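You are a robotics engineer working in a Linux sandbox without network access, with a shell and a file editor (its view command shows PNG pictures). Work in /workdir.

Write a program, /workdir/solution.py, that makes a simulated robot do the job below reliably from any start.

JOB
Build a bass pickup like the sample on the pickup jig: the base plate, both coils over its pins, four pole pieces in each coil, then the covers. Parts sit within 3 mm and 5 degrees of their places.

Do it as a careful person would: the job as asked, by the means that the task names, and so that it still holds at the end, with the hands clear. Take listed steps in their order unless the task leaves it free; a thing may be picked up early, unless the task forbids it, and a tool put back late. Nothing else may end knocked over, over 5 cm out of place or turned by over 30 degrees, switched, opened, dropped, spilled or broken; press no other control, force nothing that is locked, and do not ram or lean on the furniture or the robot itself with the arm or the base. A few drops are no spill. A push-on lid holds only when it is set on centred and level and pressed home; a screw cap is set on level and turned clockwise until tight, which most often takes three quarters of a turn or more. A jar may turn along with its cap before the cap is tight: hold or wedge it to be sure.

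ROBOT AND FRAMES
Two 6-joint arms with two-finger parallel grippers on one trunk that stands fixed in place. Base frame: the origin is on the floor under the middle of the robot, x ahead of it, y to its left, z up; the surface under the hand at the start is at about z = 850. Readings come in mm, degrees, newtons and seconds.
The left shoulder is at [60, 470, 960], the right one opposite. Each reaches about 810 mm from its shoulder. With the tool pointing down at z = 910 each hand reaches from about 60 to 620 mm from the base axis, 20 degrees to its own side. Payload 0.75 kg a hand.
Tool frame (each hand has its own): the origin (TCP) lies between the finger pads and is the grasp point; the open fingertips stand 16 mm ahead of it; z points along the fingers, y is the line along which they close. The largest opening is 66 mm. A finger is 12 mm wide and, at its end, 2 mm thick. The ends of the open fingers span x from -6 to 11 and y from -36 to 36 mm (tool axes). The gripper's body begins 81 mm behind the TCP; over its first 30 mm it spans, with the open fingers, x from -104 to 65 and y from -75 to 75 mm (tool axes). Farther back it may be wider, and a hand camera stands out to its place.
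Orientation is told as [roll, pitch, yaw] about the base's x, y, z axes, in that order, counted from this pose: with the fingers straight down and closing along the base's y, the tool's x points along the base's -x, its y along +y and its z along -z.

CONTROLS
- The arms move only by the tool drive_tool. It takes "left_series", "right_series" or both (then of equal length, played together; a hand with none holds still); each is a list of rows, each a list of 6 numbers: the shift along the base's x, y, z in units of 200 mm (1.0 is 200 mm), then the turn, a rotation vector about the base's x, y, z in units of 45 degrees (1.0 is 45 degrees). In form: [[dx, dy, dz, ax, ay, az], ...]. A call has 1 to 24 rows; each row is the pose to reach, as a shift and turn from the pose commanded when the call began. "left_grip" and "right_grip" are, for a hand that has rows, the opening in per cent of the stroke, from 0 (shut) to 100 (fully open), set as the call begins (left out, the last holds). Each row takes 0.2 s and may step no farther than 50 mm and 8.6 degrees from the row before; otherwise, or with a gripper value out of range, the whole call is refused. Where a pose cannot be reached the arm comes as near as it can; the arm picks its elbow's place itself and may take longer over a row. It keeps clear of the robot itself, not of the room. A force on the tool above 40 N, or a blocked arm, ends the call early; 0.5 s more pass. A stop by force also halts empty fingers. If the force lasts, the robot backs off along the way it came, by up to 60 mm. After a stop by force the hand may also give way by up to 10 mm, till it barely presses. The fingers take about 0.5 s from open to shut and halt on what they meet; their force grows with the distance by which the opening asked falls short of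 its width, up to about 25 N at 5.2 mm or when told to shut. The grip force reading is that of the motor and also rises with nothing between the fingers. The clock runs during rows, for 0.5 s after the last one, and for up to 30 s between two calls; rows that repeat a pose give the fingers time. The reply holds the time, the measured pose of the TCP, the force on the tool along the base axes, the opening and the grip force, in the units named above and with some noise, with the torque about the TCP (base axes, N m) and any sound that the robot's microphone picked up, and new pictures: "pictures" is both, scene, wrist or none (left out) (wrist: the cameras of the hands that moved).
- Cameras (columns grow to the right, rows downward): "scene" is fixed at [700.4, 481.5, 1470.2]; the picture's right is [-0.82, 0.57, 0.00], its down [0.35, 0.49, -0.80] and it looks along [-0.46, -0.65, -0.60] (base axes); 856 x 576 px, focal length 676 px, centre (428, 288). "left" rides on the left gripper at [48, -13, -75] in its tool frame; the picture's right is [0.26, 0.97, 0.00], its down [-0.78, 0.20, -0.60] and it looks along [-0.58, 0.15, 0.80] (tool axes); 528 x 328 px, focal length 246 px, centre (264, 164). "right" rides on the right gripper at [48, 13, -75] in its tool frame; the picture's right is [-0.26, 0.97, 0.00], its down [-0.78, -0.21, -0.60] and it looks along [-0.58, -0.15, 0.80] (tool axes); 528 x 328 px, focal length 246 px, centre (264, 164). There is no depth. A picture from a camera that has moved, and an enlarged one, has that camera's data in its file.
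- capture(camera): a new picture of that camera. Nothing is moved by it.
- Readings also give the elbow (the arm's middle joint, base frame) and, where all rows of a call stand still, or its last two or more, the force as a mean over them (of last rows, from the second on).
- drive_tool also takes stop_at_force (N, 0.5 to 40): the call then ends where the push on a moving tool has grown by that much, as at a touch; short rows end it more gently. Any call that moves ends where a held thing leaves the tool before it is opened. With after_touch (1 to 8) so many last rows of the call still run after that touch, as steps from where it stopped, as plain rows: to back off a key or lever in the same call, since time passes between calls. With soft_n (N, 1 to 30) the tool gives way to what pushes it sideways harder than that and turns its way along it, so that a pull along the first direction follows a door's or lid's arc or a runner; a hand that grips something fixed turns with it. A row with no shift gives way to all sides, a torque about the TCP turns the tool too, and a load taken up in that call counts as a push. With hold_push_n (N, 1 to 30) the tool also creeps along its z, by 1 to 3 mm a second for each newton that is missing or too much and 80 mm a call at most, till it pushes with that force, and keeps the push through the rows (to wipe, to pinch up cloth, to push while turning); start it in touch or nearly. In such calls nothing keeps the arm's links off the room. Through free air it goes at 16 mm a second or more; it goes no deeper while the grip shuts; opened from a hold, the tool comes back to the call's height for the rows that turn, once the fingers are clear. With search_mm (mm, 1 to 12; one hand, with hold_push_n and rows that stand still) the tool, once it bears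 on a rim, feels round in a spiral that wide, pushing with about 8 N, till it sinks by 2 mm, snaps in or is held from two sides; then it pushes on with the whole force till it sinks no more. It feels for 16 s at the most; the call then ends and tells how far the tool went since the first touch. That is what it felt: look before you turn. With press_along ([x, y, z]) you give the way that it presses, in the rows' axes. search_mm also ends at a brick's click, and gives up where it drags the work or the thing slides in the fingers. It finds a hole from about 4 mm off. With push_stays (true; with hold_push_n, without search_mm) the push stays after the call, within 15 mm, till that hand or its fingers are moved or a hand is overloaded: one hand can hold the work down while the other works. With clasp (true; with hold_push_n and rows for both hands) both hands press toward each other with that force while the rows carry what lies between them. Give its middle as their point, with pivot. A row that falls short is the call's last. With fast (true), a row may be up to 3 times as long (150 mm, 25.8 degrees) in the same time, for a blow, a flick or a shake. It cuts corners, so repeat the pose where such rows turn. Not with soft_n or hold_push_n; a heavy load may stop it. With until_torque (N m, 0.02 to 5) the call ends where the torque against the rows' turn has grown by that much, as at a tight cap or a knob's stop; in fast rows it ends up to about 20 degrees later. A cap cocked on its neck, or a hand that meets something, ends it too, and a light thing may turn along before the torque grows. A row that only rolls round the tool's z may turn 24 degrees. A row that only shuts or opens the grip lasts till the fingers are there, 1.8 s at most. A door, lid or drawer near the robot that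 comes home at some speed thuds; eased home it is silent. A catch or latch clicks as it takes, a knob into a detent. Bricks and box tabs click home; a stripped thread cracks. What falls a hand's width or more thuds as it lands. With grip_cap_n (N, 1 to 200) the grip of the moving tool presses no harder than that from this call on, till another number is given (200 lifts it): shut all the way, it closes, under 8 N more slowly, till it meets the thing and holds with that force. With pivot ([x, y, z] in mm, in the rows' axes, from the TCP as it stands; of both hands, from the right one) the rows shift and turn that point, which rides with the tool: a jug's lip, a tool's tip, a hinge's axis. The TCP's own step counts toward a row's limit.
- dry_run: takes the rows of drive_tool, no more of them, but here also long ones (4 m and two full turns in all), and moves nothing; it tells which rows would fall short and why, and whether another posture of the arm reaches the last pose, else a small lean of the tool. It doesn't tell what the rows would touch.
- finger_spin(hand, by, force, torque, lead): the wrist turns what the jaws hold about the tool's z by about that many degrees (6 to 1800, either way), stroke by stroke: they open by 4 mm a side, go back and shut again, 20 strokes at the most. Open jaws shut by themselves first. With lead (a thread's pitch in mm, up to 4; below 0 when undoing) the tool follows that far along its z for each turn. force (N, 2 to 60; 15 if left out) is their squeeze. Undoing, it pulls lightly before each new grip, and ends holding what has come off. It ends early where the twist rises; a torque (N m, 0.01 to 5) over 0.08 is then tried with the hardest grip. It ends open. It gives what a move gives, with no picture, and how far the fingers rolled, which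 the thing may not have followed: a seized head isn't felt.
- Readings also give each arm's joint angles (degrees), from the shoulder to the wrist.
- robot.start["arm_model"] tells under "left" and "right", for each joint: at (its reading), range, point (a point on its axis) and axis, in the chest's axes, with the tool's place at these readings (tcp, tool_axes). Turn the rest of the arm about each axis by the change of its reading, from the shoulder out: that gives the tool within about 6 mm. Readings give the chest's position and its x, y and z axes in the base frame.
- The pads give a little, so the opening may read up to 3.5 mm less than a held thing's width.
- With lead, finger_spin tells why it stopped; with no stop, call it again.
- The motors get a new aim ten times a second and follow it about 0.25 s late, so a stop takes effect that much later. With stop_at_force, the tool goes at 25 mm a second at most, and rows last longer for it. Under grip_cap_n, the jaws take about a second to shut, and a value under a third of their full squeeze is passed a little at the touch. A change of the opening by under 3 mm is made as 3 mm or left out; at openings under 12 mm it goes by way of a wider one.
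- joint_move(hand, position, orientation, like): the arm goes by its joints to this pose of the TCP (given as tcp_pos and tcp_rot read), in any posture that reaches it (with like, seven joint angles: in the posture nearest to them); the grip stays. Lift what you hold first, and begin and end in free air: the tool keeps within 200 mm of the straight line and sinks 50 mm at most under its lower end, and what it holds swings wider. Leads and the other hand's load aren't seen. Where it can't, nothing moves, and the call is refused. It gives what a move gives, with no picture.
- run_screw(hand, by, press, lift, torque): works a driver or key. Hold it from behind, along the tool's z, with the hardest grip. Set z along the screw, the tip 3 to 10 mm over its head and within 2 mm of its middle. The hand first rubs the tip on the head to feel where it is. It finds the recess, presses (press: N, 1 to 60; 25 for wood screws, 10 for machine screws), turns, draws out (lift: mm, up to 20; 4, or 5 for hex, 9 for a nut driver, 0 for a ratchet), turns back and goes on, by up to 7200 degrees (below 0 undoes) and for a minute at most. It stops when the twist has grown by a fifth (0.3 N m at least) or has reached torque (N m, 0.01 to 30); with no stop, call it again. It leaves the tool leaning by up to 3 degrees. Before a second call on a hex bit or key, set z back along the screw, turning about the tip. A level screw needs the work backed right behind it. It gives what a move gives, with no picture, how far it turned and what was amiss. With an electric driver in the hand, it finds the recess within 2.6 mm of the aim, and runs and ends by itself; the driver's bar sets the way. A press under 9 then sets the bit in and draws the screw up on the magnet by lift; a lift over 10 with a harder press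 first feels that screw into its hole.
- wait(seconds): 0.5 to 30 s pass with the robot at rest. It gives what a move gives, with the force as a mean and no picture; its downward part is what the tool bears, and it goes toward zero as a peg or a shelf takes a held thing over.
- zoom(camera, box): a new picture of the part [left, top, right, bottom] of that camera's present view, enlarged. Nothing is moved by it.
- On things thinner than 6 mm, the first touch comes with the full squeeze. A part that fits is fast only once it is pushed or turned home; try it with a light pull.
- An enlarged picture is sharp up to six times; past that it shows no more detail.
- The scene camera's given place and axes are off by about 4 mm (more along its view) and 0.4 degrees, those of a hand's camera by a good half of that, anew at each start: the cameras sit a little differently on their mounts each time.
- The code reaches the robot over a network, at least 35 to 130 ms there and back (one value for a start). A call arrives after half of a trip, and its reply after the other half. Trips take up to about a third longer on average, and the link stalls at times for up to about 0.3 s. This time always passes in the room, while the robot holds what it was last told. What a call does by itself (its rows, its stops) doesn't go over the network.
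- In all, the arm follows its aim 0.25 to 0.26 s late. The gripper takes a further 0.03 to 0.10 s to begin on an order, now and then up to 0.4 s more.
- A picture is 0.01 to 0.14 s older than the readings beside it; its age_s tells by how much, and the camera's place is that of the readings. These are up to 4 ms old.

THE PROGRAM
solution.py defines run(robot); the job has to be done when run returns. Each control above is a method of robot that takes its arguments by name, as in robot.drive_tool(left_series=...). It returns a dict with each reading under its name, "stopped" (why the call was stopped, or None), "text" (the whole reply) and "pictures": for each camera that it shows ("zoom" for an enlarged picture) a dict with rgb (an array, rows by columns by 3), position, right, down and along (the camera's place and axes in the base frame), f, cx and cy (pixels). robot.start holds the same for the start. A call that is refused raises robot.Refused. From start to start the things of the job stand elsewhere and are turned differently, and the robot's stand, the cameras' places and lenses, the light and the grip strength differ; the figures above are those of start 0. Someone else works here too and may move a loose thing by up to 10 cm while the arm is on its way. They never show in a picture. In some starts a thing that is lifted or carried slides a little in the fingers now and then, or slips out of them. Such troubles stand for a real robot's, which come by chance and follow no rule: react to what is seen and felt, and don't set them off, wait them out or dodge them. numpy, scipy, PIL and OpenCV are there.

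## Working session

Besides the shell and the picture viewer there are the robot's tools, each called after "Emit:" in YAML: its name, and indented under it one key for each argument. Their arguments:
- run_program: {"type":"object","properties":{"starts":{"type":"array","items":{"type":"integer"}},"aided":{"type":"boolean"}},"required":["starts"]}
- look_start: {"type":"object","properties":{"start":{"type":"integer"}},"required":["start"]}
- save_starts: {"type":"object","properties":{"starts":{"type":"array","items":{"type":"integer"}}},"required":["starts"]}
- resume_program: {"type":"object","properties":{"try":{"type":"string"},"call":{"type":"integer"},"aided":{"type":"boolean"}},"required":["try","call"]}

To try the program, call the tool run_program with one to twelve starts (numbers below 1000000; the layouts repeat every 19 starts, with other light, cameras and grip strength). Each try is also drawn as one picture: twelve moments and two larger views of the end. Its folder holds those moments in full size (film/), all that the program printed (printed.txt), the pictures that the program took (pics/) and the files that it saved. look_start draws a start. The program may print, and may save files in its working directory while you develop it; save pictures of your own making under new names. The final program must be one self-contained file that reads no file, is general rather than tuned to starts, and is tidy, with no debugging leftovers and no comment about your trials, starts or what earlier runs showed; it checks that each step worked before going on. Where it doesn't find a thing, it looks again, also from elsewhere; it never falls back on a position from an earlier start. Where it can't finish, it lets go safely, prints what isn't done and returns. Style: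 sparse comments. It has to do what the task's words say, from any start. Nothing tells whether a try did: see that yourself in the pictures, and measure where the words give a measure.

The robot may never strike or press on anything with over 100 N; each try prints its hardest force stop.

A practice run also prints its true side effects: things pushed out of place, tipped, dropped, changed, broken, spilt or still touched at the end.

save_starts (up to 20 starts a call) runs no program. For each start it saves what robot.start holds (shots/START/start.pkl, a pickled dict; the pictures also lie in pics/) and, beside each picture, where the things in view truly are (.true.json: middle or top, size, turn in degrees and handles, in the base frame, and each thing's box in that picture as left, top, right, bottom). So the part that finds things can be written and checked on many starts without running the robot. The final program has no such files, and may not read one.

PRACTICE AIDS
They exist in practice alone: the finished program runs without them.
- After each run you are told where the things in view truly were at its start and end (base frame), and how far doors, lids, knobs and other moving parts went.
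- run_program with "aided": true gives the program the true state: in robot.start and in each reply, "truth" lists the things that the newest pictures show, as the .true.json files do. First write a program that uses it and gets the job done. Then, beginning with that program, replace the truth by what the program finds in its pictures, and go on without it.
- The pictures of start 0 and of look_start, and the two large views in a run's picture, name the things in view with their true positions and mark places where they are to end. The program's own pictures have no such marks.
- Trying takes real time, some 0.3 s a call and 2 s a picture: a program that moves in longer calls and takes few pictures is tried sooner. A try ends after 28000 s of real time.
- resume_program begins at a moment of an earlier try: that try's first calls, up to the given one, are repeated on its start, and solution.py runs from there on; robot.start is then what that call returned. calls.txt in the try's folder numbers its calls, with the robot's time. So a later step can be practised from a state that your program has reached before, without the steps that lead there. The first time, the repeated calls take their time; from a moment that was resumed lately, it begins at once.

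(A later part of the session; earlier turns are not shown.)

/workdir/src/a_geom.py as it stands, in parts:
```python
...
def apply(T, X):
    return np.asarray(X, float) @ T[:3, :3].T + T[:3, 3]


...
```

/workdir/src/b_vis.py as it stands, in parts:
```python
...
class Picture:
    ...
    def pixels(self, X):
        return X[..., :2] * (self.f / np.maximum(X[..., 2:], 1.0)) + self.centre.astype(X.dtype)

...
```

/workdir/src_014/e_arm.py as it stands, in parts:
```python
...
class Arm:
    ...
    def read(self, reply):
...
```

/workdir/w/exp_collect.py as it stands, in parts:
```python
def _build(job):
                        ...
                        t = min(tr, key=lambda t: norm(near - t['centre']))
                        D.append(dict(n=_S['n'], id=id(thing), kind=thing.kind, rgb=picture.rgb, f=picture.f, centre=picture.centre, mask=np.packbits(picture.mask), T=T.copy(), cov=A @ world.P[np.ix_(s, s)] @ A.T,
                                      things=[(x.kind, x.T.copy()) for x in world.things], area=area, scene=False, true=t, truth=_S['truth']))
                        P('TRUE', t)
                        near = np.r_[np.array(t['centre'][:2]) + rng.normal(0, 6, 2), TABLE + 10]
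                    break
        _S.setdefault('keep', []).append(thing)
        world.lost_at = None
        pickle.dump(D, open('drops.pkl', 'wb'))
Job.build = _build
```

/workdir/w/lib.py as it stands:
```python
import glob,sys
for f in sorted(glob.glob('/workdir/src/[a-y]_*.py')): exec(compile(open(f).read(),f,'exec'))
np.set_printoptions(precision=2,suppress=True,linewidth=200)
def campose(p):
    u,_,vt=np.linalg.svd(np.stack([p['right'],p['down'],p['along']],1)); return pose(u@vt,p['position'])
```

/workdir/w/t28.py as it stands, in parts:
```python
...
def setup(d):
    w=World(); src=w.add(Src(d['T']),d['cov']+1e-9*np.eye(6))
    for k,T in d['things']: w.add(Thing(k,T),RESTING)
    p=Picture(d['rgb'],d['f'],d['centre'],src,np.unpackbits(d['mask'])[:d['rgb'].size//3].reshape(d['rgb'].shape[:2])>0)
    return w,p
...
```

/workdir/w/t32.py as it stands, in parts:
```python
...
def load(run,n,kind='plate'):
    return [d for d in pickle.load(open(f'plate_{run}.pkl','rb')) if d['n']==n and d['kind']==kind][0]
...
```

Emit:
run_program:
  starts: [0,1,2,3,5,6,7,9,10,12,13,23]
  aided: true

```text
start 0: the program did not end by itself; ended at 51 s after 36 calls; force stops 0; side effects: none; picture: runs/015_start0/film.png
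truly, at the start (base frame, mm): base plate middle [358.0, -41.0, 867.0], turned -83.0 degrees; pickup coil middle [304.0, -284.0, 857.0], turned 56.0 degrees; pickup cover middle [458.0, -545.0, 858.0], turned -158.0 degrees; pole piece middle [419.0, 115.0, 859.0], turned -102.0 degrees; pole piece middle [499.0, 97.0, 859.0], turned -14.0 degrees; pole piece middle [422.0, -43.0, 859.0], turned -103.0 degrees; pole piece middle [455.0, -95.0, 867.0], turned -90.0 degrees; pickup coil middle [450.0, -431.0, 857.0], turned -26.0 degrees; pickup cover middle [536.0, -457.0, 858.0], turned -167.0 degrees; pole piece middle [319.0, 79.0, 859.0], turned 73.0 degrees; pole piece middle [454.0, 135.0, 859.0], turned -10.0 degrees; pole piece middle [492.0, 126.0, 859.0], turned 106.0 degrees; pole piece middle [495.0, -95.0, 867.0], turned -90.0 degrees; plate rest middle [358.0, -41.0, 856.0], turned -83.0 degrees; pole piece holder middle [475.0, -35.0, 857.0], turned -90.0 degrees; sample pickup middle [511.0, -250.0, 877.0], turned -90.0 degrees
truly, at the end (base frame, mm): base plate middle [358.0, -41.0, 867.0], turned -83.0 degrees; pickup coil middle [304.0, -284.0, 857.0], turned 56.0 degrees; pickup cover middle [458.0, -545.0, 858.0], turned -158.0 degrees; pole piece middle [419.0, 115.0, 859.0], turned -102.0 degrees; pole piece middle [499.0, 97.0, 859.0], turned -14.0 degrees; pole piece middle [422.0, -43.0, 859.0], turned -103.0 degrees; pole piece middle [455.0, -95.0, 867.0], turned -90.0 degrees; pickup coil middle [450.0, -431.0, 857.0], turned -26.0 degrees; pickup cover middle [536.0, -457.0, 858.0], turned -167.0 degrees; pole piece middle [319.0, 79.0, 859.0], turned 73.0 degrees; pole piece middle [454.0, 135.0, 859.0], turned -10.0 degrees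; pole piece middle [492.0, 126.0, 859.0], turned 106.0 degrees; pole piece middle [495.0, -95.0, 867.0], turned -90.0 degrees; sample pickup middle [511.0, -250.0, 877.0], turned -90.0 degrees; plate rest middle [358.0, -41.0, 856.0], turned -83.0 degrees; nine-volt battery middle [650.0, -320.0, 874.0], turned -98.0 degrees
truly, parts that move: workbox handle turns from 0 (shut) to 72 (open) degrees: -0 at the start, -0 to -0 on the way, -0 at the end

start 1: the program did not end by itself; ended at 41 s after 34 calls; force stops 0; side effects: none; picture: runs/015_start1/film.png
truly, at the start (base frame, mm): base plate middle [428.0, 43.0, 867.0], turned -97.0 degrees; pickup coil middle [369.0, -295.0, 857.0], turned -129.0 degrees; pickup cover middle [393.0, -408.0, 858.0], turned 127.0 degrees; pole piece middle [471.0, 217.0, 859.0], turned 13.0 degrees; pole piece middle [431.0, 175.0, 859.0], turned 65.0 degrees; pole piece middle [401.0, 187.0, 859.0], turned -149.0 degrees; pole piece middle [505.0, 5.0, 867.0], turned -90.0 degrees; pickup coil middle [499.0, -371.0, 857.0], turned -76.0 degrees; pickup cover middle [611.0, -318.0, 858.0], turned 163.0 degrees; pole piece middle [376.0, 216.0, 859.0], turned -65.0 degrees; pole piece middle [484.0, 178.0, 859.0], turned -27.0 degrees; pole piece middle [545.0, 45.0, 867.0], turned -90.0 degrees; pole piece middle [545.0, 5.0, 867.0], turned -90.0 degrees; plate rest middle [428.0, 43.0, 856.0], turned -97.0 degrees; pole piece holder middle [525.0, 65.0, 857.0], turned -90.0 degrees; sample pickup middle [561.0, -150.0, 877.0], turned -90.0 degrees
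truly, at the end (base frame, mm): base plate middle [428.0, 43.0, 867.0], turned -97.0 degrees; pickup coil middle [369.0, -295.0, 857.0], turned -129.0 degrees; pickup cover middle [393.0, -408.0, 858.0], turned 127.0 degrees; pole piece middle [471.0, 217.0, 859.0], turned 13.0 degrees; pole piece middle [431.0, 175.0, 859.0], turned 65.0 degrees; pole piece middle [401.0, 187.0, 859.0], turned -149.0 degrees; pole piece middle [505.0, 5.0, 867.0], turned -90.0 degrees; pickup coil middle [499.0, -371.0, 857.0], turned -76.0 degrees; pickup cover middle [611.0, -318.0, 858.0], turned 163.0 degrees; pole piece middle [376.0, 216.0, 859.0], turned -65.0 degrees; pole piece middle [484.0, 178.0, 859.0], turned -27.0 degrees; pole piece middle [545.0, 45.0, 867.0], turned -90.0 degrees; pole piece middle [545.0, 5.0, 867.0], turned -90.0 degrees; sample pickup middle [561.0, -150.0, 877.0], turned -90.0 degrees; plate rest middle [428.0, 43.0, 856.0], turned -97.0 degrees; nine-volt battery middle [700.0, -220.0, 874.0], turned -98.0 degrees

start 2: the program ran to its end; ended at 218 s after 197 calls; force stops 0; side effects: none; picture: runs/015_start2/film.png
truly, at the start (base frame, mm): base plate middle [310.0, 115.0, 867.0], turned -90.0 degrees; pickup coil middle [328.0, -339.0, 857.0], turned -41.0 degrees; pickup cover middle [453.0, -294.0, 858.0], turned 53.0 degrees; pole piece middle [365.0, 119.0, 859.0], turned -49.0 degrees; pole piece middle [328.0, 245.0, 859.0], turned -160.0 degrees; pole piece middle [455.0, 248.0, 859.0], turned -99.0 degrees; pole piece middle [413.0, 45.0, 867.0], turned -99.0 degrees; pickup coil middle [279.0, -409.0, 857.0], turned -30.0 degrees; pickup cover middle [254.0, -290.0, 858.0], turned -98.0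 degrees; pole piece middle [274.0, 242.0, 859.0], turned -76.0 degrees; pole piece middle [402.0, 228.0, 859.0], turned 43.0 degrees; pole piece middle [373.0, 161.0, 859.0], turned 87.0 degrees; pole piece middle [453.0, 39.0, 867.0], turned -99.0 degrees; plate rest middle [310.0, 115.0, 856.0], turned -90.0 degrees; pole piece holder middle [442.0, 101.0, 857.0], turned -99.0 degrees; sample pickup middle [461.0, -100.0, 877.0], turned -90.0 degrees
truly, at the end (base frame, mm): base plate middle [335.0, -100.0, 875.0], turned -90.0 degrees; pickup coil middle [356.0, 29.0, 857.0], turned 26.0 degrees; pickup cover middle [365.0, -4.0, 871.0], turned 5.0 degrees; pole piece middle [365.0, 119.0, 859.0], turned -49.0 degrees; pole piece middle [328.0, 245.0, 859.0], turned -160.0 degrees; pole piece middle [455.0, 248.0, 859.0], turned -99.0 degrees; pole piece middle [413.0, 45.0, 867.0], turned -99.0 degrees; pickup coil middle [280.0, -259.0, 857.0], turned 58.0 degrees; pickup cover middle [323.0, -250.0, 867.0], turned -166.0 degrees; pole piece middle [274.0, 242.0, 859.0], turned -76.0 degrees; pole piece middle [402.0, 228.0, 859.0], turned 43.0 degrees; pole piece middle [373.0, 161.0, 859.0], turned 87.0 degrees; pole piece middle [453.0, 39.0, 867.0], turned -99.0 degrees; plate rest middle [310.0, 115.0, 856.0], turned -90.0 degrees; nine-volt battery middle [585.0, -265.0, 874.0], turned -117.0 degrees
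truly, parts that move: front workbox catch turns from 0 (shut) to 180 (open) degrees: 0 at the start, 0 to 0 on the way, 0 at the end
Not done: 2 of 2 coil parts are not in place.
Not done: 2 of 2 cover parts are not in place.
Not done: 8 of 8 pole parts are not in place.

start 3: the program ran to its end; ended at 240 s after 214 calls; force stops 0; side effects: bp coil1 on the floor; picture: runs/015_start3/film.png
truly, at the start (base frame, mm): base plate middle [310.0, 15.0, 867.0], turned -90.0 degrees; pickup coil middle [262.0, -119.0, 857.0], turned -98.0 degrees; pickup cover middle [501.0, -349.0, 858.0], turned 126.0 degrees; pole piece middle [249.0, 67.0, 859.0], turned -118.0 degrees; pole piece middle [288.0, 132.0, 859.0], turned -117.0 degrees; pole piece middle [399.0, 189.0, 859.0], turned -173.0 degrees; pole piece middle [421.0, -31.0, 867.0], turned -94.0 degrees; pickup coil middle [355.0, -452.0, 857.0], turned 117.0 degrees; pickup cover middle [297.0, -370.0, 858.0], turned 164.0 degrees; pole piece middle [463.0, 114.0, 859.0], turned 160.0 degrees; pole piece middle [368.0, 51.0, 859.0], turned -141.0 degrees; pole piece middle [247.0, 31.0, 859.0], turned 83.0 degrees; pole piece middle [461.0, -34.0, 867.0], turned -94.0 degrees; plate rest middle [310.0, 15.0, 856.0], turned -90.0 degrees; sample pickup middle [461.0, -200.0, 877.0], turned -90.0 degrees; pole piece holder middle [446.0, 28.0, 857.0], turned -94.0 degrees
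truly, at the end (base frame, mm): base plate middle [335.0, -200.0, 875.0], turned 90.0 degrees; pickup coil middle [238.0, -182.0, 857.0], turned -85.0 degrees; pickup cover middle [371.0, 11.0, 858.0], turned -116.0 degrees; pole piece middle [249.0, 67.0, 859.0], turned -118.0 degrees; pole piece middle [288.0, 132.0, 859.0], turned -117.0 degrees; pole piece middle [399.0, 189.0, 859.0], turned -173.0 degrees; pole piece middle [421.0, -31.0, 867.0], turned -94.0 degrees; pickup cover middle [404.0, -198.0, 858.0], turned -92.0 degrees; pole piece middle [463.0, 114.0, 859.0], turned 160.0 degrees; pole piece middle [368.0, 50.0, 859.0], turned -137.0 degrees; pole piece middle [247.0, 31.0, 859.0], turned 83.0 degrees; pole piece middle [461.0, -34.0, 867.0], turned -94.0 degrees; sample pickup middle [461.0, -200.0, 877.0], turned -90.0 degrees; nine-volt battery middle [585.0, -365.0, 874.0], turned -117.0 degrees; guitar pick middle [562.0, 255.0, 851.0], turned -90.0 degrees
truly, parts that move: workbox handle turns from 0 (shut) to 72 (open) degrees: -0 at the start, -0 to -0 on the way, -0 at the end; test button slides from 0 (shut) to 4 (open) mm: -0 at the start, -0 to -0 on the way, -0 at the end
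Not done: 2 of 2 coil parts are not in place.
Not done: 2 of 2 cover parts are not in place.
Not done: 8 of 8 pole parts are not in place.

start 5: the program ran to its end; ended at 192 s after 171 calls; force stops 0; side effects: none; picture: runs/015_start5/film.png
truly, at the start (base frame, mm): base plate middle [312.0, 11.0, 867.0], turned -90.0 degrees; pickup coil middle [499.0, -371.0, 857.0], turned -18.0 degrees; pickup cover middle [328.0, -428.0, 858.0], turned 121.0 degrees; pole piece middle [250.0, 101.0, 859.0], turned 82.0 degrees; pole piece middle [267.0, 142.0, 859.0], turned 55.0 degrees; pole piece middle [242.0, 40.0, 859.0], turned 4.0 degrees; pole piece middle [414.0, -50.0, 867.0], turned -87.0 degrees; pickup coil middle [422.0, -410.0, 857.0], turned 128.0 degrees; pickup cover middle [295.0, -331.0, 858.0], turned -97.0 degrees; pole piece middle [338.0, 151.0, 859.0], turned 158.0 degrees; pole piece middle [368.0, 4.0, 859.0], turned -102.0 degrees; pole piece middle [381.0, 141.0, 859.0], turned -98.0 degrees; pole piece middle [454.0, -48.0, 867.0], turned -87.0 degrees; plate rest middle [312.0, 11.0, 856.0], turned -90.0 degrees; pole piece holder middle [431.0, 11.0, 857.0], turned -87.0 degrees; sample pickup middle [461.0, -200.0, 877.0], turned -90.0 degrees
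truly, at the end (base frame, mm): base plate middle [335.0, -200.0, 875.0], turned 90.0 degrees; pickup coil middle [321.0, -383.0, 857.0], turned -43.0 degrees; pickup cover middle [327.0, -434.0, 858.0], turned 128.0 degrees; pole piece middle [250.0, 101.0, 859.0], turned 82.0 degrees; pole piece middle [267.0, 142.0, 859.0], turned 55.0 degrees; pole piece middle [242.0, 40.0, 859.0], turned 4.0 degrees; pole piece middle [414.0, -50.0, 867.0], turned -87.0 degrees; pickup coil middle [332.0, -459.0, 874.0], turned -92.0 degrees; pickup cover middle [413.0, -287.0, 864.0], turned -58.0 degrees; pole piece middle [338.0, 151.0, 859.0], turned 158.0 degrees; pole piece middle [368.0, 4.0, 859.0], turned -102.0 degrees; pole piece middle [381.0, 141.0, 859.0], turned -98.0 degrees; pole piece middle [454.0, -48.0, 867.0], turned -87.0 degrees; nine-volt battery middle [585.0, -365.0, 874.0], turned -117.0 degrees; sample pickup middle [461.0, -200.0, 877.0], turned -90.0 degrees; guitar pick middle [562.0, 255.0, 851.0], turned -90.0 degrees
truly, parts that move: workbox handle turns from 0 (shut) to 72 (open) degrees: -0 at the start, -0 to -0 on the way, -0 at the end
Not done: 2 of 2 coil parts are not in place.
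Not done: 2 of 2 cover parts are not in place.
Not done: 8 of 8 pole parts are not in place.

start 6: the program ran to its end; ended at 266 s after 258 calls; force stops 0; side effects: none; picture: runs/015_start6/film.png
truly, at the start (base frame, mm): base plate middle [418.0, 108.0, 867.0], turned -91.0 degrees; pickup coil middle [575.0, -249.0, 857.0], turned 97.0 degrees; pickup cover middle [357.0, -52.0, 858.0], turned 111.0 degrees; pole piece middle [360.0, 134.0, 859.0], turned 139.0 degrees; pole piece middle [445.0, 230.0, 859.0], turned -139.0 degrees; pole piece middle [568.0, 139.0, 859.0], turned -55.0 degrees; pole piece middle [505.0, 55.0, 867.0], turned -90.0 degrees; pickup coil middle [486.0, -369.0, 857.0], turned 54.0 degrees; pickup cover middle [467.0, -274.0, 858.0], turned 98.0 degrees; pole piece middle [538.0, 257.0, 859.0], turned -68.0 degrees; pole piece middle [429.0, 283.0, 859.0], turned 150.0 degrees; pole piece middle [545.0, 95.0, 867.0], turned -90.0 degrees; pole piece middle [545.0, 55.0, 867.0], turned -90.0 degrees; plate rest middle [418.0, 108.0, 856.0], turned -91.0 degrees; pole piece holder middle [525.0, 115.0, 857.0], turned -90.0 degrees; sample pickup middle [561.0, -100.0, 877.0], turned -90.0 degrees
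truly, at the end (base frame, mm): base plate middle [435.0, -100.0, 875.0], turned -90.0 degrees; pickup coil middle [365.0, -74.0, 857.0], turned -67.0 degrees; pickup cover middle [328.0, -71.0, 858.0], turned 119.0 degrees; pole piece middle [360.0, 134.0, 859.0], turned 139.0 degrees; pole piece middle [445.0, 230.0, 859.0], turned -139.0 degrees; pole piece middle [568.0, 139.0, 859.0], turned -55.0 degrees; pole piece middle [505.0, 55.0, 867.0], turned -90.0 degrees; pickup coil middle [471.0, -277.0, 874.0], turned 70.0 degrees; pickup cover middle [467.0, -274.0, 858.0], turned 98.0 degrees; pole piece middle [538.0, 257.0, 859.0], turned -68.0 degrees; pole piece middle [429.0, 283.0, 859.0], turned 150.0 degrees; pole piece middle [545.0, 95.0, 867.0], turned -90.0 degrees; pole piece middle [545.0, 55.0, 867.0], turned -90.0 degrees
Trying again: the plate does not go home
Not done: 2 of 2 coil parts are not in place.
Not done: 2 of 2 cover parts are not in place.
Not done: 8 of 8 pole parts are not in place.

start 7: the program ran to its end; ended at 516 s after 323 calls; force stops 0; side effects: bp coil1 on the floor; picture: runs/015_start7/film.png
truly, at the start (base frame, mm): base plate middle [295.0, 61.0, 867.0], turned -86.0 degrees; pickup coil middle [270.0, -321.0, 857.0], turned -60.0 degrees; pickup cover middle [493.0, -307.0, 858.0], turned -87.0 degrees; pole piece middle [356.0, 81.0, 859.0], turned 63.0 degrees; pole piece middle [405.0, 246.0, 859.0], turned 73.0 degrees; pole piece middle [405.0, 45.0, 867.0], turned -90.0 degrees; pole piece middle [405.0, 5.0, 867.0], turned -90.0 degrees; pickup coil middle [371.0, -393.0, 857.0], turned -112.0 degrees; pickup cover middle [434.0, -400.0, 858.0], turned 105.0 degrees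; pole piece middle [406.0, 180.0, 859.0], turned -111.0 degrees; pole piece middle [331.0, 167.0, 859.0], turned 177.0 degrees; pole piece middle [339.0, 198.0, 859.0], turned -180.0 degrees; pole piece middle [445.0, 5.0, 867.0], turned -90.0 degrees; plate rest middle [295.0, 61.0, 856.0], turned -86.0 degrees; sample pickup middle [461.0, -150.0, 877.0], turned -90.0 degrees; pole piece holder middle [425.0, 65.0, 857.0], turned -90.0 degrees
truly, at the end (base frame, mm): base plate middle [335.0, -150.0, 875.0], turned 90.0 degrees; pickup coil middle [505.0, -317.0, 874.0], turned 159.0 degrees; pickup cover middle [492.0, -307.0, 858.0], turned -87.0 degrees; pole piece middle [356.0, 81.0, 859.0], turned 63.0 degrees; pole piece middle [405.0, 246.0, 859.0], turned 73.0 degrees; pole piece middle [405.0, 45.0, 867.0], turned -90.0 degrees; pole piece middle [405.0, 5.0, 867.0], turned -90.0 degrees; pickup coil middle [564.0, -281.0, 7.0], turned -116.0 degrees; pickup cover middle [376.0, -21.0, 865.0], turned 128.0 degrees; pole piece middle [406.0, 180.0, 859.0], turned -111.0 degrees; pole piece middle [331.0, 167.0, 859.0], turned 177.0 degrees; pole piece middle [339.0, 198.0, 859.0], turned -180.0 degrees; pole piece middle [445.0, 5.0, 867.0], turned -90.0 degrees; nine-volt battery middle [585.0, -315.0, 874.0], turned -117.0 degrees; sample pickup middle [461.0, -150.0, 877.0], turned -90.0 degrees
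truly, parts that move: front workbox catch turns from 0 (shut) to 180 (open) degrees: 0 at the start, 0 to 0 on the way, 0 at the end; test button slides from 0 (shut) to 4 (open) mm: -0 at the start, -0 to -0 on the way, -0 at the end
Not done: 2 of 2 coil parts are not in place.
Not done: 2 of 2 cover parts are not in place.
Not done: 8 of 8 pole parts are not in place.

start 9: the program ran to its end; ended at 234 s after 204 calls; force stops 0; side effects: none; picture: runs/015_start9/film.png
truly, at the start (base frame, mm): base plate middle [347.0, 160.0, 867.0], turned -92.0 degrees; pickup coil middle [337.0, -239.0, 857.0], turned -110.0 degrees; pickup cover middle [495.0, -349.0, 858.0], turned -2.0 degrees; pole piece middle [415.0, 203.0, 859.0], turned 34.0 degrees; pole piece middle [326.0, 280.0, 859.0], turned 175.0 degrees; pole piece middle [331.0, 333.0, 859.0], turned 84.0 degrees; pole piece middle [455.0, 105.0, 867.0], turned -90.0 degrees; pickup coil middle [544.0, -242.0, 857.0], turned -146.0 degrees; pickup cover middle [453.0, -195.0, 858.0], turned 83.0 degrees; pole piece middle [519.0, 164.0, 859.0], turned 103.0 degrees; pole piece middle [413.0, 141.0, 859.0], turned -96.0 degrees; pole piece middle [516.0, 301.0, 859.0], turned 125.0 degrees; pole piece middle [495.0, 105.0, 867.0], turned -90.0 degrees; plate rest middle [347.0, 160.0, 856.0], turned -92.0 degrees; sample pickup middle [511.0, -50.0, 877.0], turned -90.0 degrees; pole piece holder middle [475.0, 165.0, 857.0], turned -90.0 degrees
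truly, at the end (base frame, mm): base plate middle [385.0, -50.0, 875.0], turned 90.0 degrees; pickup coil middle [468.0, 8.0, 864.0], turned 53.0 degrees; pole piece middle [415.0, 203.0, 859.0], turned 34.0 degrees; pole piece middle [326.0, 280.0, 859.0], turned 175.0 degrees; pole piece middle [331.0, 333.0, 859.0], turned 84.0 degrees; pole piece middle [455.0, 105.0, 867.0], turned -90.0 degrees; pickup coil middle [462.0, -99.0, 857.0], turned 93.0 degrees; pickup cover middle [464.0, -93.0, 872.0], turned -89.0 degrees; pole piece middle [519.0, 164.0, 859.0], turned 103.0 degrees; pole piece middle [413.0, 141.0, 859.0], turned -96.0 degrees; pole piece middle [516.0, 301.0, 859.0], turned 125.0 degrees; pole piece middle [495.0, 105.0, 867.0], turned -90.0 degrees; plate rest middle [346.0, 160.0, 856.0], turned -92.0 degrees; pole piece holder middle [475.0, 165.0, 857.0], turned -90.0 degrees
truly, parts that move: test button slides from 0 (shut) to 4 (open) mm: -0 at the start, -0 to -0 on the way, -0 at the end
Not done: 2 of 2 coil parts are not in place.
Not done: 2 of 2 cover parts are not in place.
Not done: 8 of 8 pole parts are not in place.

start 10: the program ran to its end; ended at 193 s after 165 calls; force stops 0; side effects: none; picture: runs/015_start10/film.png
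truly, at the start (base frame, mm): base plate middle [331.0, -8.0, 867.0], turned -90.0 degrees; pickup coil middle [268.0, -291.0, 857.0], turned -56.0 degrees; pickup cover middle [362.0, -350.0, 858.0], turned -162.0 degrees; pole piece middle [271.0, 115.0, 859.0], turned -105.0 degrees; pole piece middle [405.0, 88.0, 859.0], turned 92.0 degrees; pole piece middle [372.0, 140.0, 859.0], turned -32.0 degrees; pole piece middle [409.0, -43.0, 867.0], turned -99.0 degrees; pickup coil middle [393.0, -469.0, 857.0], turned -112.0 degrees; pickup cover middle [320.0, -476.0, 858.0], turned 79.0 degrees; pole piece middle [275.0, 172.0, 859.0], turned 123.0 degrees; pole piece middle [259.0, 81.0, 859.0], turned -29.0 degrees; pole piece middle [264.0, 1.0, 859.0], turned -84.0 degrees; pole piece middle [448.0, -49.0, 867.0], turned -99.0 degrees; sample pickup middle [461.0, -200.0, 877.0], turned -90.0 degrees; plate rest middle [331.0, -8.0, 856.0], turned -90.0 degrees; pole piece holder middle [437.0, 13.0, 857.0], turned -99.0 degrees
truly, at the end (base frame, mm): base plate middle [335.0, -200.0, 875.0], turned 90.0 degrees; pickup coil middle [298.0, -380.0, 857.0], turned -58.0 degrees; pickup cover middle [362.0, -347.0, 858.0], turned -162.0 degrees; pole piece middle [271.0, 115.0, 859.0], turned -105.0 degrees; pole piece middle [405.0, 88.0, 859.0], turned 92.0 degrees; pole piece middle [372.0, 140.0, 859.0], turned -32.0 degrees; pole piece middle [409.0, -43.0, 867.0], turned -99.0 degrees; pickup coil middle [361.0, -322.0, 873.0], turned -59.0 degrees; pickup cover middle [400.0, -220.0, 858.0], turned 96.0 degrees; pole piece middle [275.0, 172.0, 859.0], turned 123.0 degrees; pole piece middle [259.0, 81.0, 859.0], turned -29.0 degrees; pole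 piece middle [264.0, 1.0, 859.0], turned -84.0 degrees; pole piece middle [448.0, -49.0, 867.0], turned -99.0 degrees; nine-volt battery middle [585.0, -365.0, 874.0], turned -117.0 degrees; sample pickup middle [461.0, -200.0, 877.0], turned -90.0 degrees; guitar pick middle [562.0, 255.0, 851.0], turned -90.0 degrees
truly, parts that move: front workbox catch turns from 0 (shut) to 180 (open) degrees: 0 at the start, 0 to 0 on the way, 0 at the end
Not done: 2 of 2 coil parts are not in place.
Not done: 2 of 2 cover parts are not in place.
Not done: 8 of 8 pole parts are not in place.

start 12: the program ran to its end; ended at 210 s after 176 calls; force stops 0; side effects: none; picture: runs/015_start12/film.png
truly, at the start (base frame, mm): base plate middle [318.0, 100.0, 867.0], turned -90.0 degrees; pickup coil middle [384.0, -257.0, 857.0], turned -155.0 degrees; pickup cover middle [403.0, -365.0, 858.0], turned -101.0 degrees; pole piece middle [372.0, 96.0, 859.0], turned 98.0 degrees; pole piece middle [355.0, 211.0, 859.0], turned -2.0 degrees; pole piece middle [451.0, 250.0, 859.0], turned 103.0 degrees; pole piece middle [405.0, 55.0, 867.0], turned -90.0 degrees; pickup coil middle [284.0, -259.0, 857.0], turned -153.0 degrees; pickup cover middle [525.0, -250.0, 858.0], turned 100.0 degrees; pole piece middle [411.0, 235.0, 859.0], turned -16.0 degrees; pole piece middle [306.0, 208.0, 859.0], turned -151.0 degrees; pole piece middle [368.0, 276.0, 859.0], turned -121.0 degrees; pole piece middle [445.0, 55.0, 867.0], turned -90.0 degrees; pole piece holder middle [425.0, 115.0, 857.0], turned -90.0 degrees; plate rest middle [318.0, 100.0, 856.0], turned -90.0 degrees; sample pickup middle [461.0, -100.0, 877.0], turned -90.0 degrees
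truly, at the end (base frame, mm): base plate middle [335.0, -100.0, 875.0], turned -90.0 degrees; pickup coil middle [500.0, -269.0, 857.0], turned 128.0 degrees; pickup cover middle [403.0, -365.0, 858.0], turned -101.0 degrees; pole piece middle [372.0, 96.0, 859.0], turned 98.0 degrees; pole piece middle [355.0, 211.0, 859.0], turned -2.0 degrees; pole piece middle [451.0, 250.0, 859.0], turned 103.0 degrees; pole piece middle [405.0, 55.0, 867.0], turned -90.0 degrees; pickup coil middle [414.0, -348.0, 874.0], turned -81.0 degrees; pickup cover middle [535.0, -248.0, 858.0], turned 111.0 degrees; pole piece middle [411.0, 235.0, 859.0], turned -16.0 degrees; pole piece middle [306.0, 208.0, 859.0], turned -151.0 degrees; pole piece middle [368.0, 276.0, 859.0], turned -121.0 degrees; pole piece middle [445.0, 55.0, 867.0], turned -90.0 degrees; guitar pick middle [562.0, 355.0, 851.0], turned -90.0 degrees; guitar pick middle [548.0, 308.0, 851.0], turned -53.0 degrees; plate rest middle [318.0, 100.0, 856.0], turned -90.0 degrees
truly, parts that move: workbox handle turns from 0 (shut) to 72 (open) degrees: -0 at the start, -0 to -0 on the way, -0 at the end; front workbox catch turns from 0 (shut) to 180 (open) degrees: 0 at the start, 0 to 0 on the way, 0 at the end
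Not done: 2 of 2 coil parts are not in place.
Not done: 2 of 2 cover parts are not in place.
Not done: 8 of 8 pole parts are not in place.

start 13: the program ran to its end; ended at 197 s after 172 calls; force stops 0; side effects: none; picture: runs/015_start13/film.png
truly, at the start (base frame, mm): base plate middle [360.0, -35.0, 867.0], turned -90.0 degrees; pickup coil middle [544.0, -409.0, 857.0], turned 160.0 degrees; pickup cover middle [435.0, -381.0, 858.0], turned 10.0 degrees; pole piece middle [298.0, 46.0, 859.0], turned -71.0 degrees; pole piece middle [415.0, 57.0, 859.0], turned -88.0 degrees; pole piece middle [425.0, -22.0, 859.0], turned -172.0 degrees; pole piece middle [473.0, -110.0, 867.0], turned -92.0 degrees; pickup coil middle [352.0, -486.0, 857.0], turned 69.0 degrees; pickup cover middle [458.0, -504.0, 858.0], turned -115.0 degrees; pole piece middle [376.0, 95.0, 859.0], turned -150.0 degrees; pole piece middle [296.0, -20.0, 859.0], turned -70.0 degrees; pole piece middle [306.0, 81.0, 859.0], turned 140.0 degrees; pole piece middle [513.0, -112.0, 867.0], turned -92.0 degrees; plate rest middle [360.0, -35.0, 856.0], turned -90.0 degrees; sample pickup middle [511.0, -250.0, 877.0], turned -90.0 degrees; pole piece holder middle [496.0, -51.0, 857.0], turned -92.0 degrees
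truly, at the end (base frame, mm): base plate middle [385.0, -250.0, 875.0], turned 90.0 degrees; pickup coil middle [460.0, -250.0, 862.0], turned -102.0 degrees; pickup cover middle [438.0, -274.0, 865.0], turned 91.0 degrees; pole piece middle [298.0, 46.0, 859.0], turned -71.0 degrees; pole piece middle [415.0, 57.0, 859.0], turned -88.0 degrees; pole piece middle [425.0, -22.0, 859.0], turned -172.0 degrees; pole piece middle [473.0, -110.0, 867.0], turned -92.0 degrees; pickup coil middle [452.0, -183.0, 862.0], turned 80.0 degrees; pickup cover middle [374.0, -475.0, 858.0], turned -115.0 degrees; pole piece middle [376.0, 95.0, 859.0], turned -150.0 degrees; pole piece middle [296.0, -20.0, 859.0], turned -70.0 degrees; pole piece middle [306.0, 81.0, 859.0], turned 140.0 degrees; pole piece middle [513.0, -112.0, 867.0], turned -92.0 degrees; sample pickup middle [511.0, -250.0, 877.0], turned -90.0 degrees; nine-volt battery middle [635.0, -415.0, 874.0], turned -117.0 degrees
truly, parts that move: workbox handle turns from 0 (shut) to 72 (open) degrees: -0 at the start, -0 to -0 on the way, -0 at the end; test button slides from 0 (shut) to 4 (open) mm: -0 at the start, -0 to -0 on the way, -0 at the end
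Not done: 2 of 2 coil parts are not in place.
Not done: 2 of 2 cover parts are not in place.
Not done: 8 of 8 pole parts are not in place.

start 23: the program ran to its end; ended at 280 s after 214 calls; force stops 0; side effects: bp coil1 on the floor; picture: runs/015_start23/film.png
truly, at the start (base frame, mm): base plate middle [362.0, -10.0, 867.0], turned -91.0 degrees; pickup coil middle [328.0, -362.0, 857.0], turned 83.0 degrees; pickup cover middle [429.0, -356.0, 858.0], turned 108.0 degrees; pole piece middle [304.0, 5.0, 859.0], turned 81.0 degrees; pole piece middle [414.0, 161.0, 859.0], turned 21.0 degrees; pole piece middle [460.0, 144.0, 859.0], turned -80.0 degrees; pole piece middle [466.0, -28.0, 867.0], turned -94.0 degrees; pickup coil middle [368.0, -441.0, 857.0], turned 161.0 degrees; pickup cover middle [318.0, -219.0, 858.0], turned -82.0 degrees; pole piece middle [404.0, 95.0, 859.0], turned 123.0 degrees; pole piece middle [516.0, 166.0, 859.0], turned 54.0 degrees; pole piece middle [438.0, 25.0, 854.0], turned -130.0 degrees; pole piece middle [506.0, -31.0, 867.0], turned -94.0 degrees; plate rest middle [362.0, -10.0, 856.0], turned -91.0 degrees; sample pickup middle [511.0, -200.0, 877.0], turned -90.0 degrees; pole piece holder middle [491.0, 30.0, 857.0], turned -94.0 degrees
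truly, at the end (base frame, mm): base plate middle [385.0, -200.0, 875.0], turned 90.0 degrees; pickup coil middle [313.0, -307.0, 857.0], turned -112.0 degrees; pickup cover middle [364.0, -47.0, 869.0], turned 154.0 degrees; pole piece middle [304.0, 5.0, 859.0], turned 81.0 degrees; pole piece middle [414.0, 161.0, 859.0], turned 21.0 degrees; pole piece middle [460.0, 144.0, 859.0], turned -80.0 degrees; pole piece middle [466.0, -28.0, 867.0], turned -94.0 degrees; pickup cover middle [530.0, -359.0, 858.0], turned -163.0 degrees; pole piece middle [404.0, 95.0, 859.0], turned 123.0 degrees; pole piece middle [516.0, 166.0, 859.0], turned 54.0 degrees; pole piece middle [438.0, 25.0, 854.0], turned -130.0 degrees; pole piece middle [506.0, -31.0, 867.0], turned -94.0 degrees; sample pickup middle [511.0, -200.0, 877.0], turned -90.0 degrees; nine-volt battery middle [635.0, -365.0, 874.0], turned -117.0 degrees
truly, parts that move: workbox handle turns from 0 (shut) to 72 (open) degrees: -0 at the start, -0 to -0 on the way, -0 at the end
Not done: 2 of 2 coil parts are not in place.
Not done: 2 of 2 cover parts are not in place.
Not done: 8 of 8 pole parts are not in place.
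```

```bash
cd /workdir/runs; for s in 0 1; do ls 015_start$s | head -20 | tr '\n' ' '; echo; cat 015_start$s/printed.txt | tail -5; tail -3 015_start$s/calls.txt | cut -c1-200; done; free -m; dmesg 2>/dev/null | tail -5; cat /sys/fs/cgroup/memory.events 2>/dev/null; cat /sys/fs/cgroup/memory.peak /sys/fs/cgroup/memory.max 2>/dev/null
```

```text
calls.txt film film.png pics printed.txt solution.py v0011.jpg v0015.jpg v0017.jpg v0020.jpg v0023.jpg v0028.jpg v0030.jpg v0033.jpg 
34 50.0 s joint_move
35 51.1 s wait
36 51.3 s capture
calls.txt film film.png pics printed.txt solution.py v0009.jpg v0013.jpg v0015.jpg v0018.jpg v0021.jpg v0026.jpg v0028.jpg v0031.jpg 
32 39.4 s joint_move
33 40.5 s wait
34 40.5 s capture
               total        used        free      shared  buff/cache   available
Mem:            3984         337        3520          13         354        3646
Swap:              0           0           0
```

```bash
cd /workdir/runs; for s in 3 7 23; do echo == $s; grep -E 'DROP|TRUE|SOUND|MISHAP|STOPPED' 015_start$s/trace.txt | cut -c1-200 | awk '!/TRUE/ || c++%3==0'; done
```

```text
== 3
[114 137s] DROP coil on jig [ 289. -162.  850.] parallel True roll -25
[115 138s] MISHAP the coil is not in the fingers
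[119 142s] TRUE {'name': 'pickup coil', 'centre': [238.0, -182.0, 857.0], 'size': [62.0, 24.0, 14.0], 'yaw': -85.0, 'tilt': 180, 'foot_top_z': [850.0, 864.0]}
[142 165s] DROP coil on jig [ 295. -251.  850.] parallel True roll 14
[143 166s] MISHAP the coil is not in the fingers
[144 167s] SOUND heard: thud
[147 170s] TRUE {'name': 'pickup coil', 'centre': [210.0, -239.0, 7.0], 'size': [62.0, 24.0, 14.0], 'yaw': 105.0, 'tilt': 0, 'foot_top_z': [0.0, 14.0]}
[171 194s] DROP cover on holder [406.   5. 850.] parallel True roll -30
[172 195s] MISHAP the cover is not in the fingers
[177 201s] TRUE {'name': 'pickup cover', 'centre': [371.0, 11.0, 858.0], 'size': [68.0, 30.0, 17.0], 'yaw': -116.0, 'tilt': 0, 'foot_top_z': [850.0, 867.0]}
[202 226s] DROP cover on sample [ 426. -214.  850.] parallel True roll -30
[203 227s] MISHAP the cover is not in the fingers
[207 231s] TRUE {'name': 'pickup cover', 'centre': [404.0, -198.0, 858.0], 'size': [68.0, 30.0, 17.0], 'yaw': -92.0, 'tilt': 180, 'foot_top_z': [850.0, 867.0]}
== 7
[250 438s] DROP coil on cover [ 506. -320.  850.] parallel False roll 0
[251 439s] MISHAP the coil is not in the fingers
[255 442s] TRUE {'name': 'pickup coil', 'centre': [505.0, -317.0, 874.0], 'size': [62.0, 24.0, 14.0], 'yaw': 159.0, 'tilt': 0, 'foot_top_z': [867.0, 881.0]}
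[278 466s] DROP coil on jig [ 290. -140.  850.] parallel True roll 10
[279 467s] MISHAP the coil is not in the fingers
[280 469s] SOUND heard: thud
[283 471s] TRUE {'name': 'pickup coil', 'centre': [564.0, -281.0, 7.0], 'size': [62.0, 24.0, 14.0], 'yaw': -116.0, 'tilt': 180, 'foot_top_z': [0.0, 14.0]}
[305 494s] DROP cover on jig [359. -55. 850.] parallel False roll 0
[306 495s] MISHAP the cover is not in the fingers
[310 499s] TRUE {'name': 'pickup cover', 'centre': [376.0, -21.0, 865.0], 'size': [68.0, 30.0, 17.0], 'yaw': 128.0, 'tilt': 149, 'foot_top_z': [850.0, 880.0]}
[321 513s] MISHAP the cover is not where it was
== 23
[118 188s] DROP coil on jig [ 335. -142.  850.] parallel True roll 28
[119 189s] MISHAP the coil is not in the fingers
[120 191s] SOUND heard: thud
[123 193s] TRUE {'name': 'pickup coil', 'centre': [297.0, -122.0, 7.0], 'size': [62.0, 24.0, 14.0], 'yaw': 57.0, 'tilt': 180, 'foot_top_z': [0.0, 14.0]}
[145 214s] DROP coil on jig [ 335. -260.  850.] parallel False roll 0
[146 215s] MISHAP the coil is not in the fingers
[150 218s] TRUE {'name': 'pickup coil', 'centre': [328.0, -260.0, 873.0], 'size': [62.0, 24.0, 14.0], 'yaw': 97.0, 'tilt': 4, 'foot_top_z': [864.0, 882.0]}
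[174 240s] DROP cover on jig [ 358. -105.  851.] parallel True roll -14
[175 241s] MISHAP the cover is not in the fingers
[179 244s] TRUE {'name': 'pickup cover', 'centre': [364.0, -47.0, 869.0], 'size': [68.0, 30.0, 17.0], 'yaw': 154.0, 'tilt': 170, 'foot_top_z': [854.0, 884.0]}
[202 267s] DROP cover on sample [ 507. -292.  850.] parallel True roll -13
[203 268s] MISHAP the cover is not in the fingers
[207 271s] TRUE {'name': 'pickup cover', 'centre': [530.0, -359.0, 858.0], 'size': [68.0, 30.0, 17.0], 'yaw': -163.0, 'tilt': 180, 'foot_top_z': [850.0, 867.0]}
```

```bash
cd /workdir/runs; for s in 2 3 5 6 7 9 10 12 13 23; do python3 - $s <<'EOF'
import sys,re
s=sys.argv[1]; L=open(f'015_start{s}/trace.txt').read().split('\n'); d=None
for l in L:
    if 'DROP' in l: d=l.split('DROP ')[1]
    if 'TRUE' in l and d:
        t=eval(l.split('TRUE ')[1]); p=[float(x) for x in re.findall(r'\[(.*)\]',d)[0].split()]
        print(s,re.sub(r'\[.*\]','',d).ljust(44),'moved %3.0f'%((t['centre'][0]-p[0])**2+(t['centre'][1]-p[1])**2)**.5,'tilt',t['tilt'],t['foot_top_z']); d=None
EOF
done; grep -v '      move' 015_start6/trace.txt | awk -F'[][ ]' '$2>=40 && $2<=135' | cut -c1-170 | head -60
```

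```text
2 coil on coil  parallel True roll -24         moved  57 tilt 180 [850.0, 864.0]
2 coil on jig  parallel True roll 16           moved  25 tilt 180 [850.0, 864.0]
2 cover on jig  parallel True roll 26          moved  22 tilt 41 [850.0, 892.0]
2 cover on jig  parallel True roll 19          moved  50 tilt 165 [850.0, 885.0]
3 coil on jig  parallel True roll -25          moved  55 tilt 180 [850.0, 864.0]
3 coil on jig  parallel True roll 14           moved  86 tilt 0 [0.0, 14.0]
3 cover on holder  parallel True roll -30      moved  36 tilt 0 [850.0, 867.0]
3 cover on sample  parallel True roll -30      moved  27 tilt 180 [850.0, 867.0]
5 coil on cover  parallel False roll 0         moved   1 tilt 0 [867.0, 881.0]
5 coil on cover  parallel False roll 0         moved  14 tilt 0 [850.0, 864.0]
5 cover on jig  parallel True roll 10          moved  35 tilt 156 [850.0, 877.0]
6 coil on cover  parallel False roll 0         moved   5 tilt 0 [867.0, 881.0]
6 coil on jig  parallel False roll 0           moved   5 tilt 6 [864.0, 881.0]
7 coil on cover  parallel False roll 0         moved   3 tilt 0 [867.0, 881.0]
7 coil on jig  parallel True roll 10           moved 308 tilt 180 [0.0, 14.0]
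7 cover on jig  parallel False roll 0          moved  38 tilt 149 [850.0, 880.0]
9 coil on jig  parallel True roll 26           moved  28 tilt 180 [850.0, 864.0]
9 coil on jig  parallel True roll 27           moved  34 tilt 166 [850.0, 877.0]
9 cover on jig  parallel True roll 12          moved 210 tilt 0 [46.0, 63.0]
10 coil on cover  parallel False roll 0         moved   3 tilt 4 [864.0, 882.0]
10 cover on jig  parallel False roll 0          moved  13 tilt 0 [850.0, 867.0]
12 coil on cover  parallel False roll 0         moved   1 tilt 0 [867.0, 881.0]
12 coil on cover  parallel False roll 0         moved   5 tilt 0 [850.0, 864.0]
13 coil on sample  parallel False roll 0        moved  40 tilt 90 [850.0, 874.0]
13 coil on jig  parallel False roll 0           moved  18 tilt 90 [850.0, 874.0]
13 cover on jig  parallel True roll -5          moved   2 tilt 90 [850.0, 880.0]
23 coil on jig  parallel True roll 28           moved  43 tilt 180 [0.0, 14.0]
23 coil on jig  parallel False roll 0           moved   7 tilt 4 [864.0, 882.0]
23 cover on jig  parallel True roll -14         moved  58 tilt 170 [854.0, 884.0]
23 cover on sample  parallel True roll -13      moved  71 tilt 180 [850.0, 867.0]
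[41 70s]    match plate q 0.58 n 102 chi 8 [-1.   3.7 -1.8] [0.2 0.3 0.2]
[44 72s]    match plate q 0.56 n 90 chi 0 [ 0.1 -0.   0. ] [-0.1  0.1 -0. ]
[48 75s]     grip r 0 -> 33.6
[51 78s] picked [ 33.  -17.   -1.1] yaw -180.0 tilt 30.2
[56 82s]    in hand q 0.55 0.55 0.59 n 87 change [-0.3  0.1  0.6] [-2.4 -0.5  0.2] wide [-2.4 -0.5  0.2]
[56 82s]    match jig q 0.36 n 44 chi 11 [-1.9  2.1  0.6] [-0.1  0.2 -0.1]
[56 82s]    match cover q 0.21 n 67 chi 4 [ 0.4 -0.3  0.8] [ 0.1 -0.1 -0.2]
[61 86s]    in hand q 0.59 0.59 0.62 n 86 change [ 0.  -0.   0.1] [-0.1 -0.  -0. ] wide [-2.1 -0.8  0.1]
[61 86s]    match jig q 0.16 n 29 chi 1 [-0.2  0.1  0.1] [0. 0. 0.]
[61 86s]    match cover q -0.10 n 12 chi 0 [0. 0. 0.] [ 0.  0. -0.]
[61 86s]    match cover q 0.27 n 58 chi 3 [0.4 0.  0.7] [ 0.1 -0.1 -0.1]
[67 92s]     BLOCKED [1.  2.4] 4.7
[74 97s]    in hand q 0.58 0.58 0.61 n 87 change [-0.1 -0.1  0. ] [-0.1  0.   0.1] wide [-2.2  0.1  0.1]
[74 97s]    match jig q 0.15 n 41 chi 2 [-0.5  0.1  0.4] [-0.  0. -0.]
[74 97s]    match cover q -0.09 n 17 chi 0 [ 0.1  0.  -0.2] [ 0. -0. -0.]
[74 97s]    match cover q 0.28 n 48 chi 2 [ 0.5 -0.1  0.7] [ 0.  -0.1 -0.1]
[80 103s]     BLOCKED [1.2 2.7] 1.2
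[87 108s]    in hand q 0.60 0.60 0.62 n 87 change [-0.1 -0.1 -0. ] [-0.1  0.   0.1] wide [-2.   0.1  0.2]
[87 108s]    match jig q 0.17 n 41 chi 1 [-0.4 -0.1  0.1] [-0.  0. -0.]
[87 108s]    match cover q -0.08 n 12 chi 0 [-0.2  0.1  0.3] [-0.  0. -0.]
[87 108s]    match cover q 0.25 n 54 chi 1 [ 0.4 -0.1  0.5] [ 0. -0. -0.]
[92 112s]     BLOCKED [0.5 2.6] 2.4
[99 118s]    in hand q 0.59 0.59 0.62 n 87 change [-0.1 -0.  -0. ] [-0.1  0.   0.2] wide [-2.1  0.2  0.2]
[99 118s]    match jig q 0.17 n 41 chi 2 [-0.6  0.1  0. ] [0.  0.1 0. ]
[99 118s]    match cover q -0.22 n 15 chi 0 [-0.2  0.1  0.3] [-0.  0. -0.]
[99 118s]    match cover q 0.31 n 46 chi 3 [ 0.6 -0.7  0.5] [ 0.  -0.1 -0.1]
[101 120s]     BLOCKED [1.7 2.7] 3.5
[108 125s]    in hand q 0.60 0.60 0.62 n 87 change [-0.1 -0.1 -0. ] [-0.1  0.1  0.1] wide [-2.   0.2  0.2]
[108 125s]    match jig q 0.18 n 41 chi 4 [-0.6  0.1  0.7] [-0.1  0.  -0. ]
[108 125s]    match cover q -0.09 n 15 chi 0 [-0.1  0.   0.2] [-0.  0. -0.]
[108 125s]    match cover q 0.31 n 46 chi 2 [ 0.5 -0.7  0.4] [ 0.  -0.  -0.1]
[114 130s]     BLOCKED [2.  2.7] 6.7
[121 136s]    in hand q 0.61 0.61 0.62 n 87 change [-0.1 -0.1 -0. ] [-0.1  0.1  0.2] wide [-2.   0.3  0.2]
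[121 136s]    match jig q 0.16 n 39 chi 3 [-0.7  0.2  0.4] [-0.   0.  -0.1]
[121 136s]    match cover q -0.14 n 14 chi 0 [-0.2  0.1  0.2] [-0.  0. -0.]
[121 136s]    match cover q 0.70 n 50 chi 18 [ 0.6 -2.5  0.3] [ 0.  -0.  -0.1]
[129 143s]     BLOCKED [2.  2.8] 2.8
[131 145s] MISHAP the plate does not go home
```

```bash
cd /workdir/w; cat > t36.py <<'EOF'
from t28 import *
import glob
D=[]
for f in sorted(glob.glob('/workdir/runs/015_*/drops.pkl')):
    for d in pickle.load(open(f,'rb')):
        if d['true']['centre'][2]>800: d['run']=f.split('/')[3]; D.append(d)
pickle.dump(D,open('drops.pkl','wb')); print(len(D))
T=[]
for i,d in enumerate(D):
    t=d['true']
    if t['tilt']<10: continue
    w,p=setup(d); X=apply(inv(d['T']),t['centre']); uv=p.pixels(X); s=45*p.f/X[2]
    M=np.array([[s/80,0,uv[0]-s],[0,s/80,uv[1]-s]]); c=cv2.warpAffine(d['rgb'][:,:,::-1],M,(160,160),flags=cv2.WARP_INVERSE_MAP|cv2.INTER_CUBIC)
    cv2.putText(c,'%d t%d'%(i,t['tilt']),(2,12),0,0.45,(0,0,255),1); T.append(c)
T+=[T[0]*0]*(-len(T)%9)
cv2.imwrite('m.png',np.vstack([np.hstack(T[i:i+9]) for i in range(0,len(T),9)]))
EOF
export OMP_NUM_THREADS=1 OPENBLAS_NUM_THREADS=1; python3 t36.py
```

```text
78
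```

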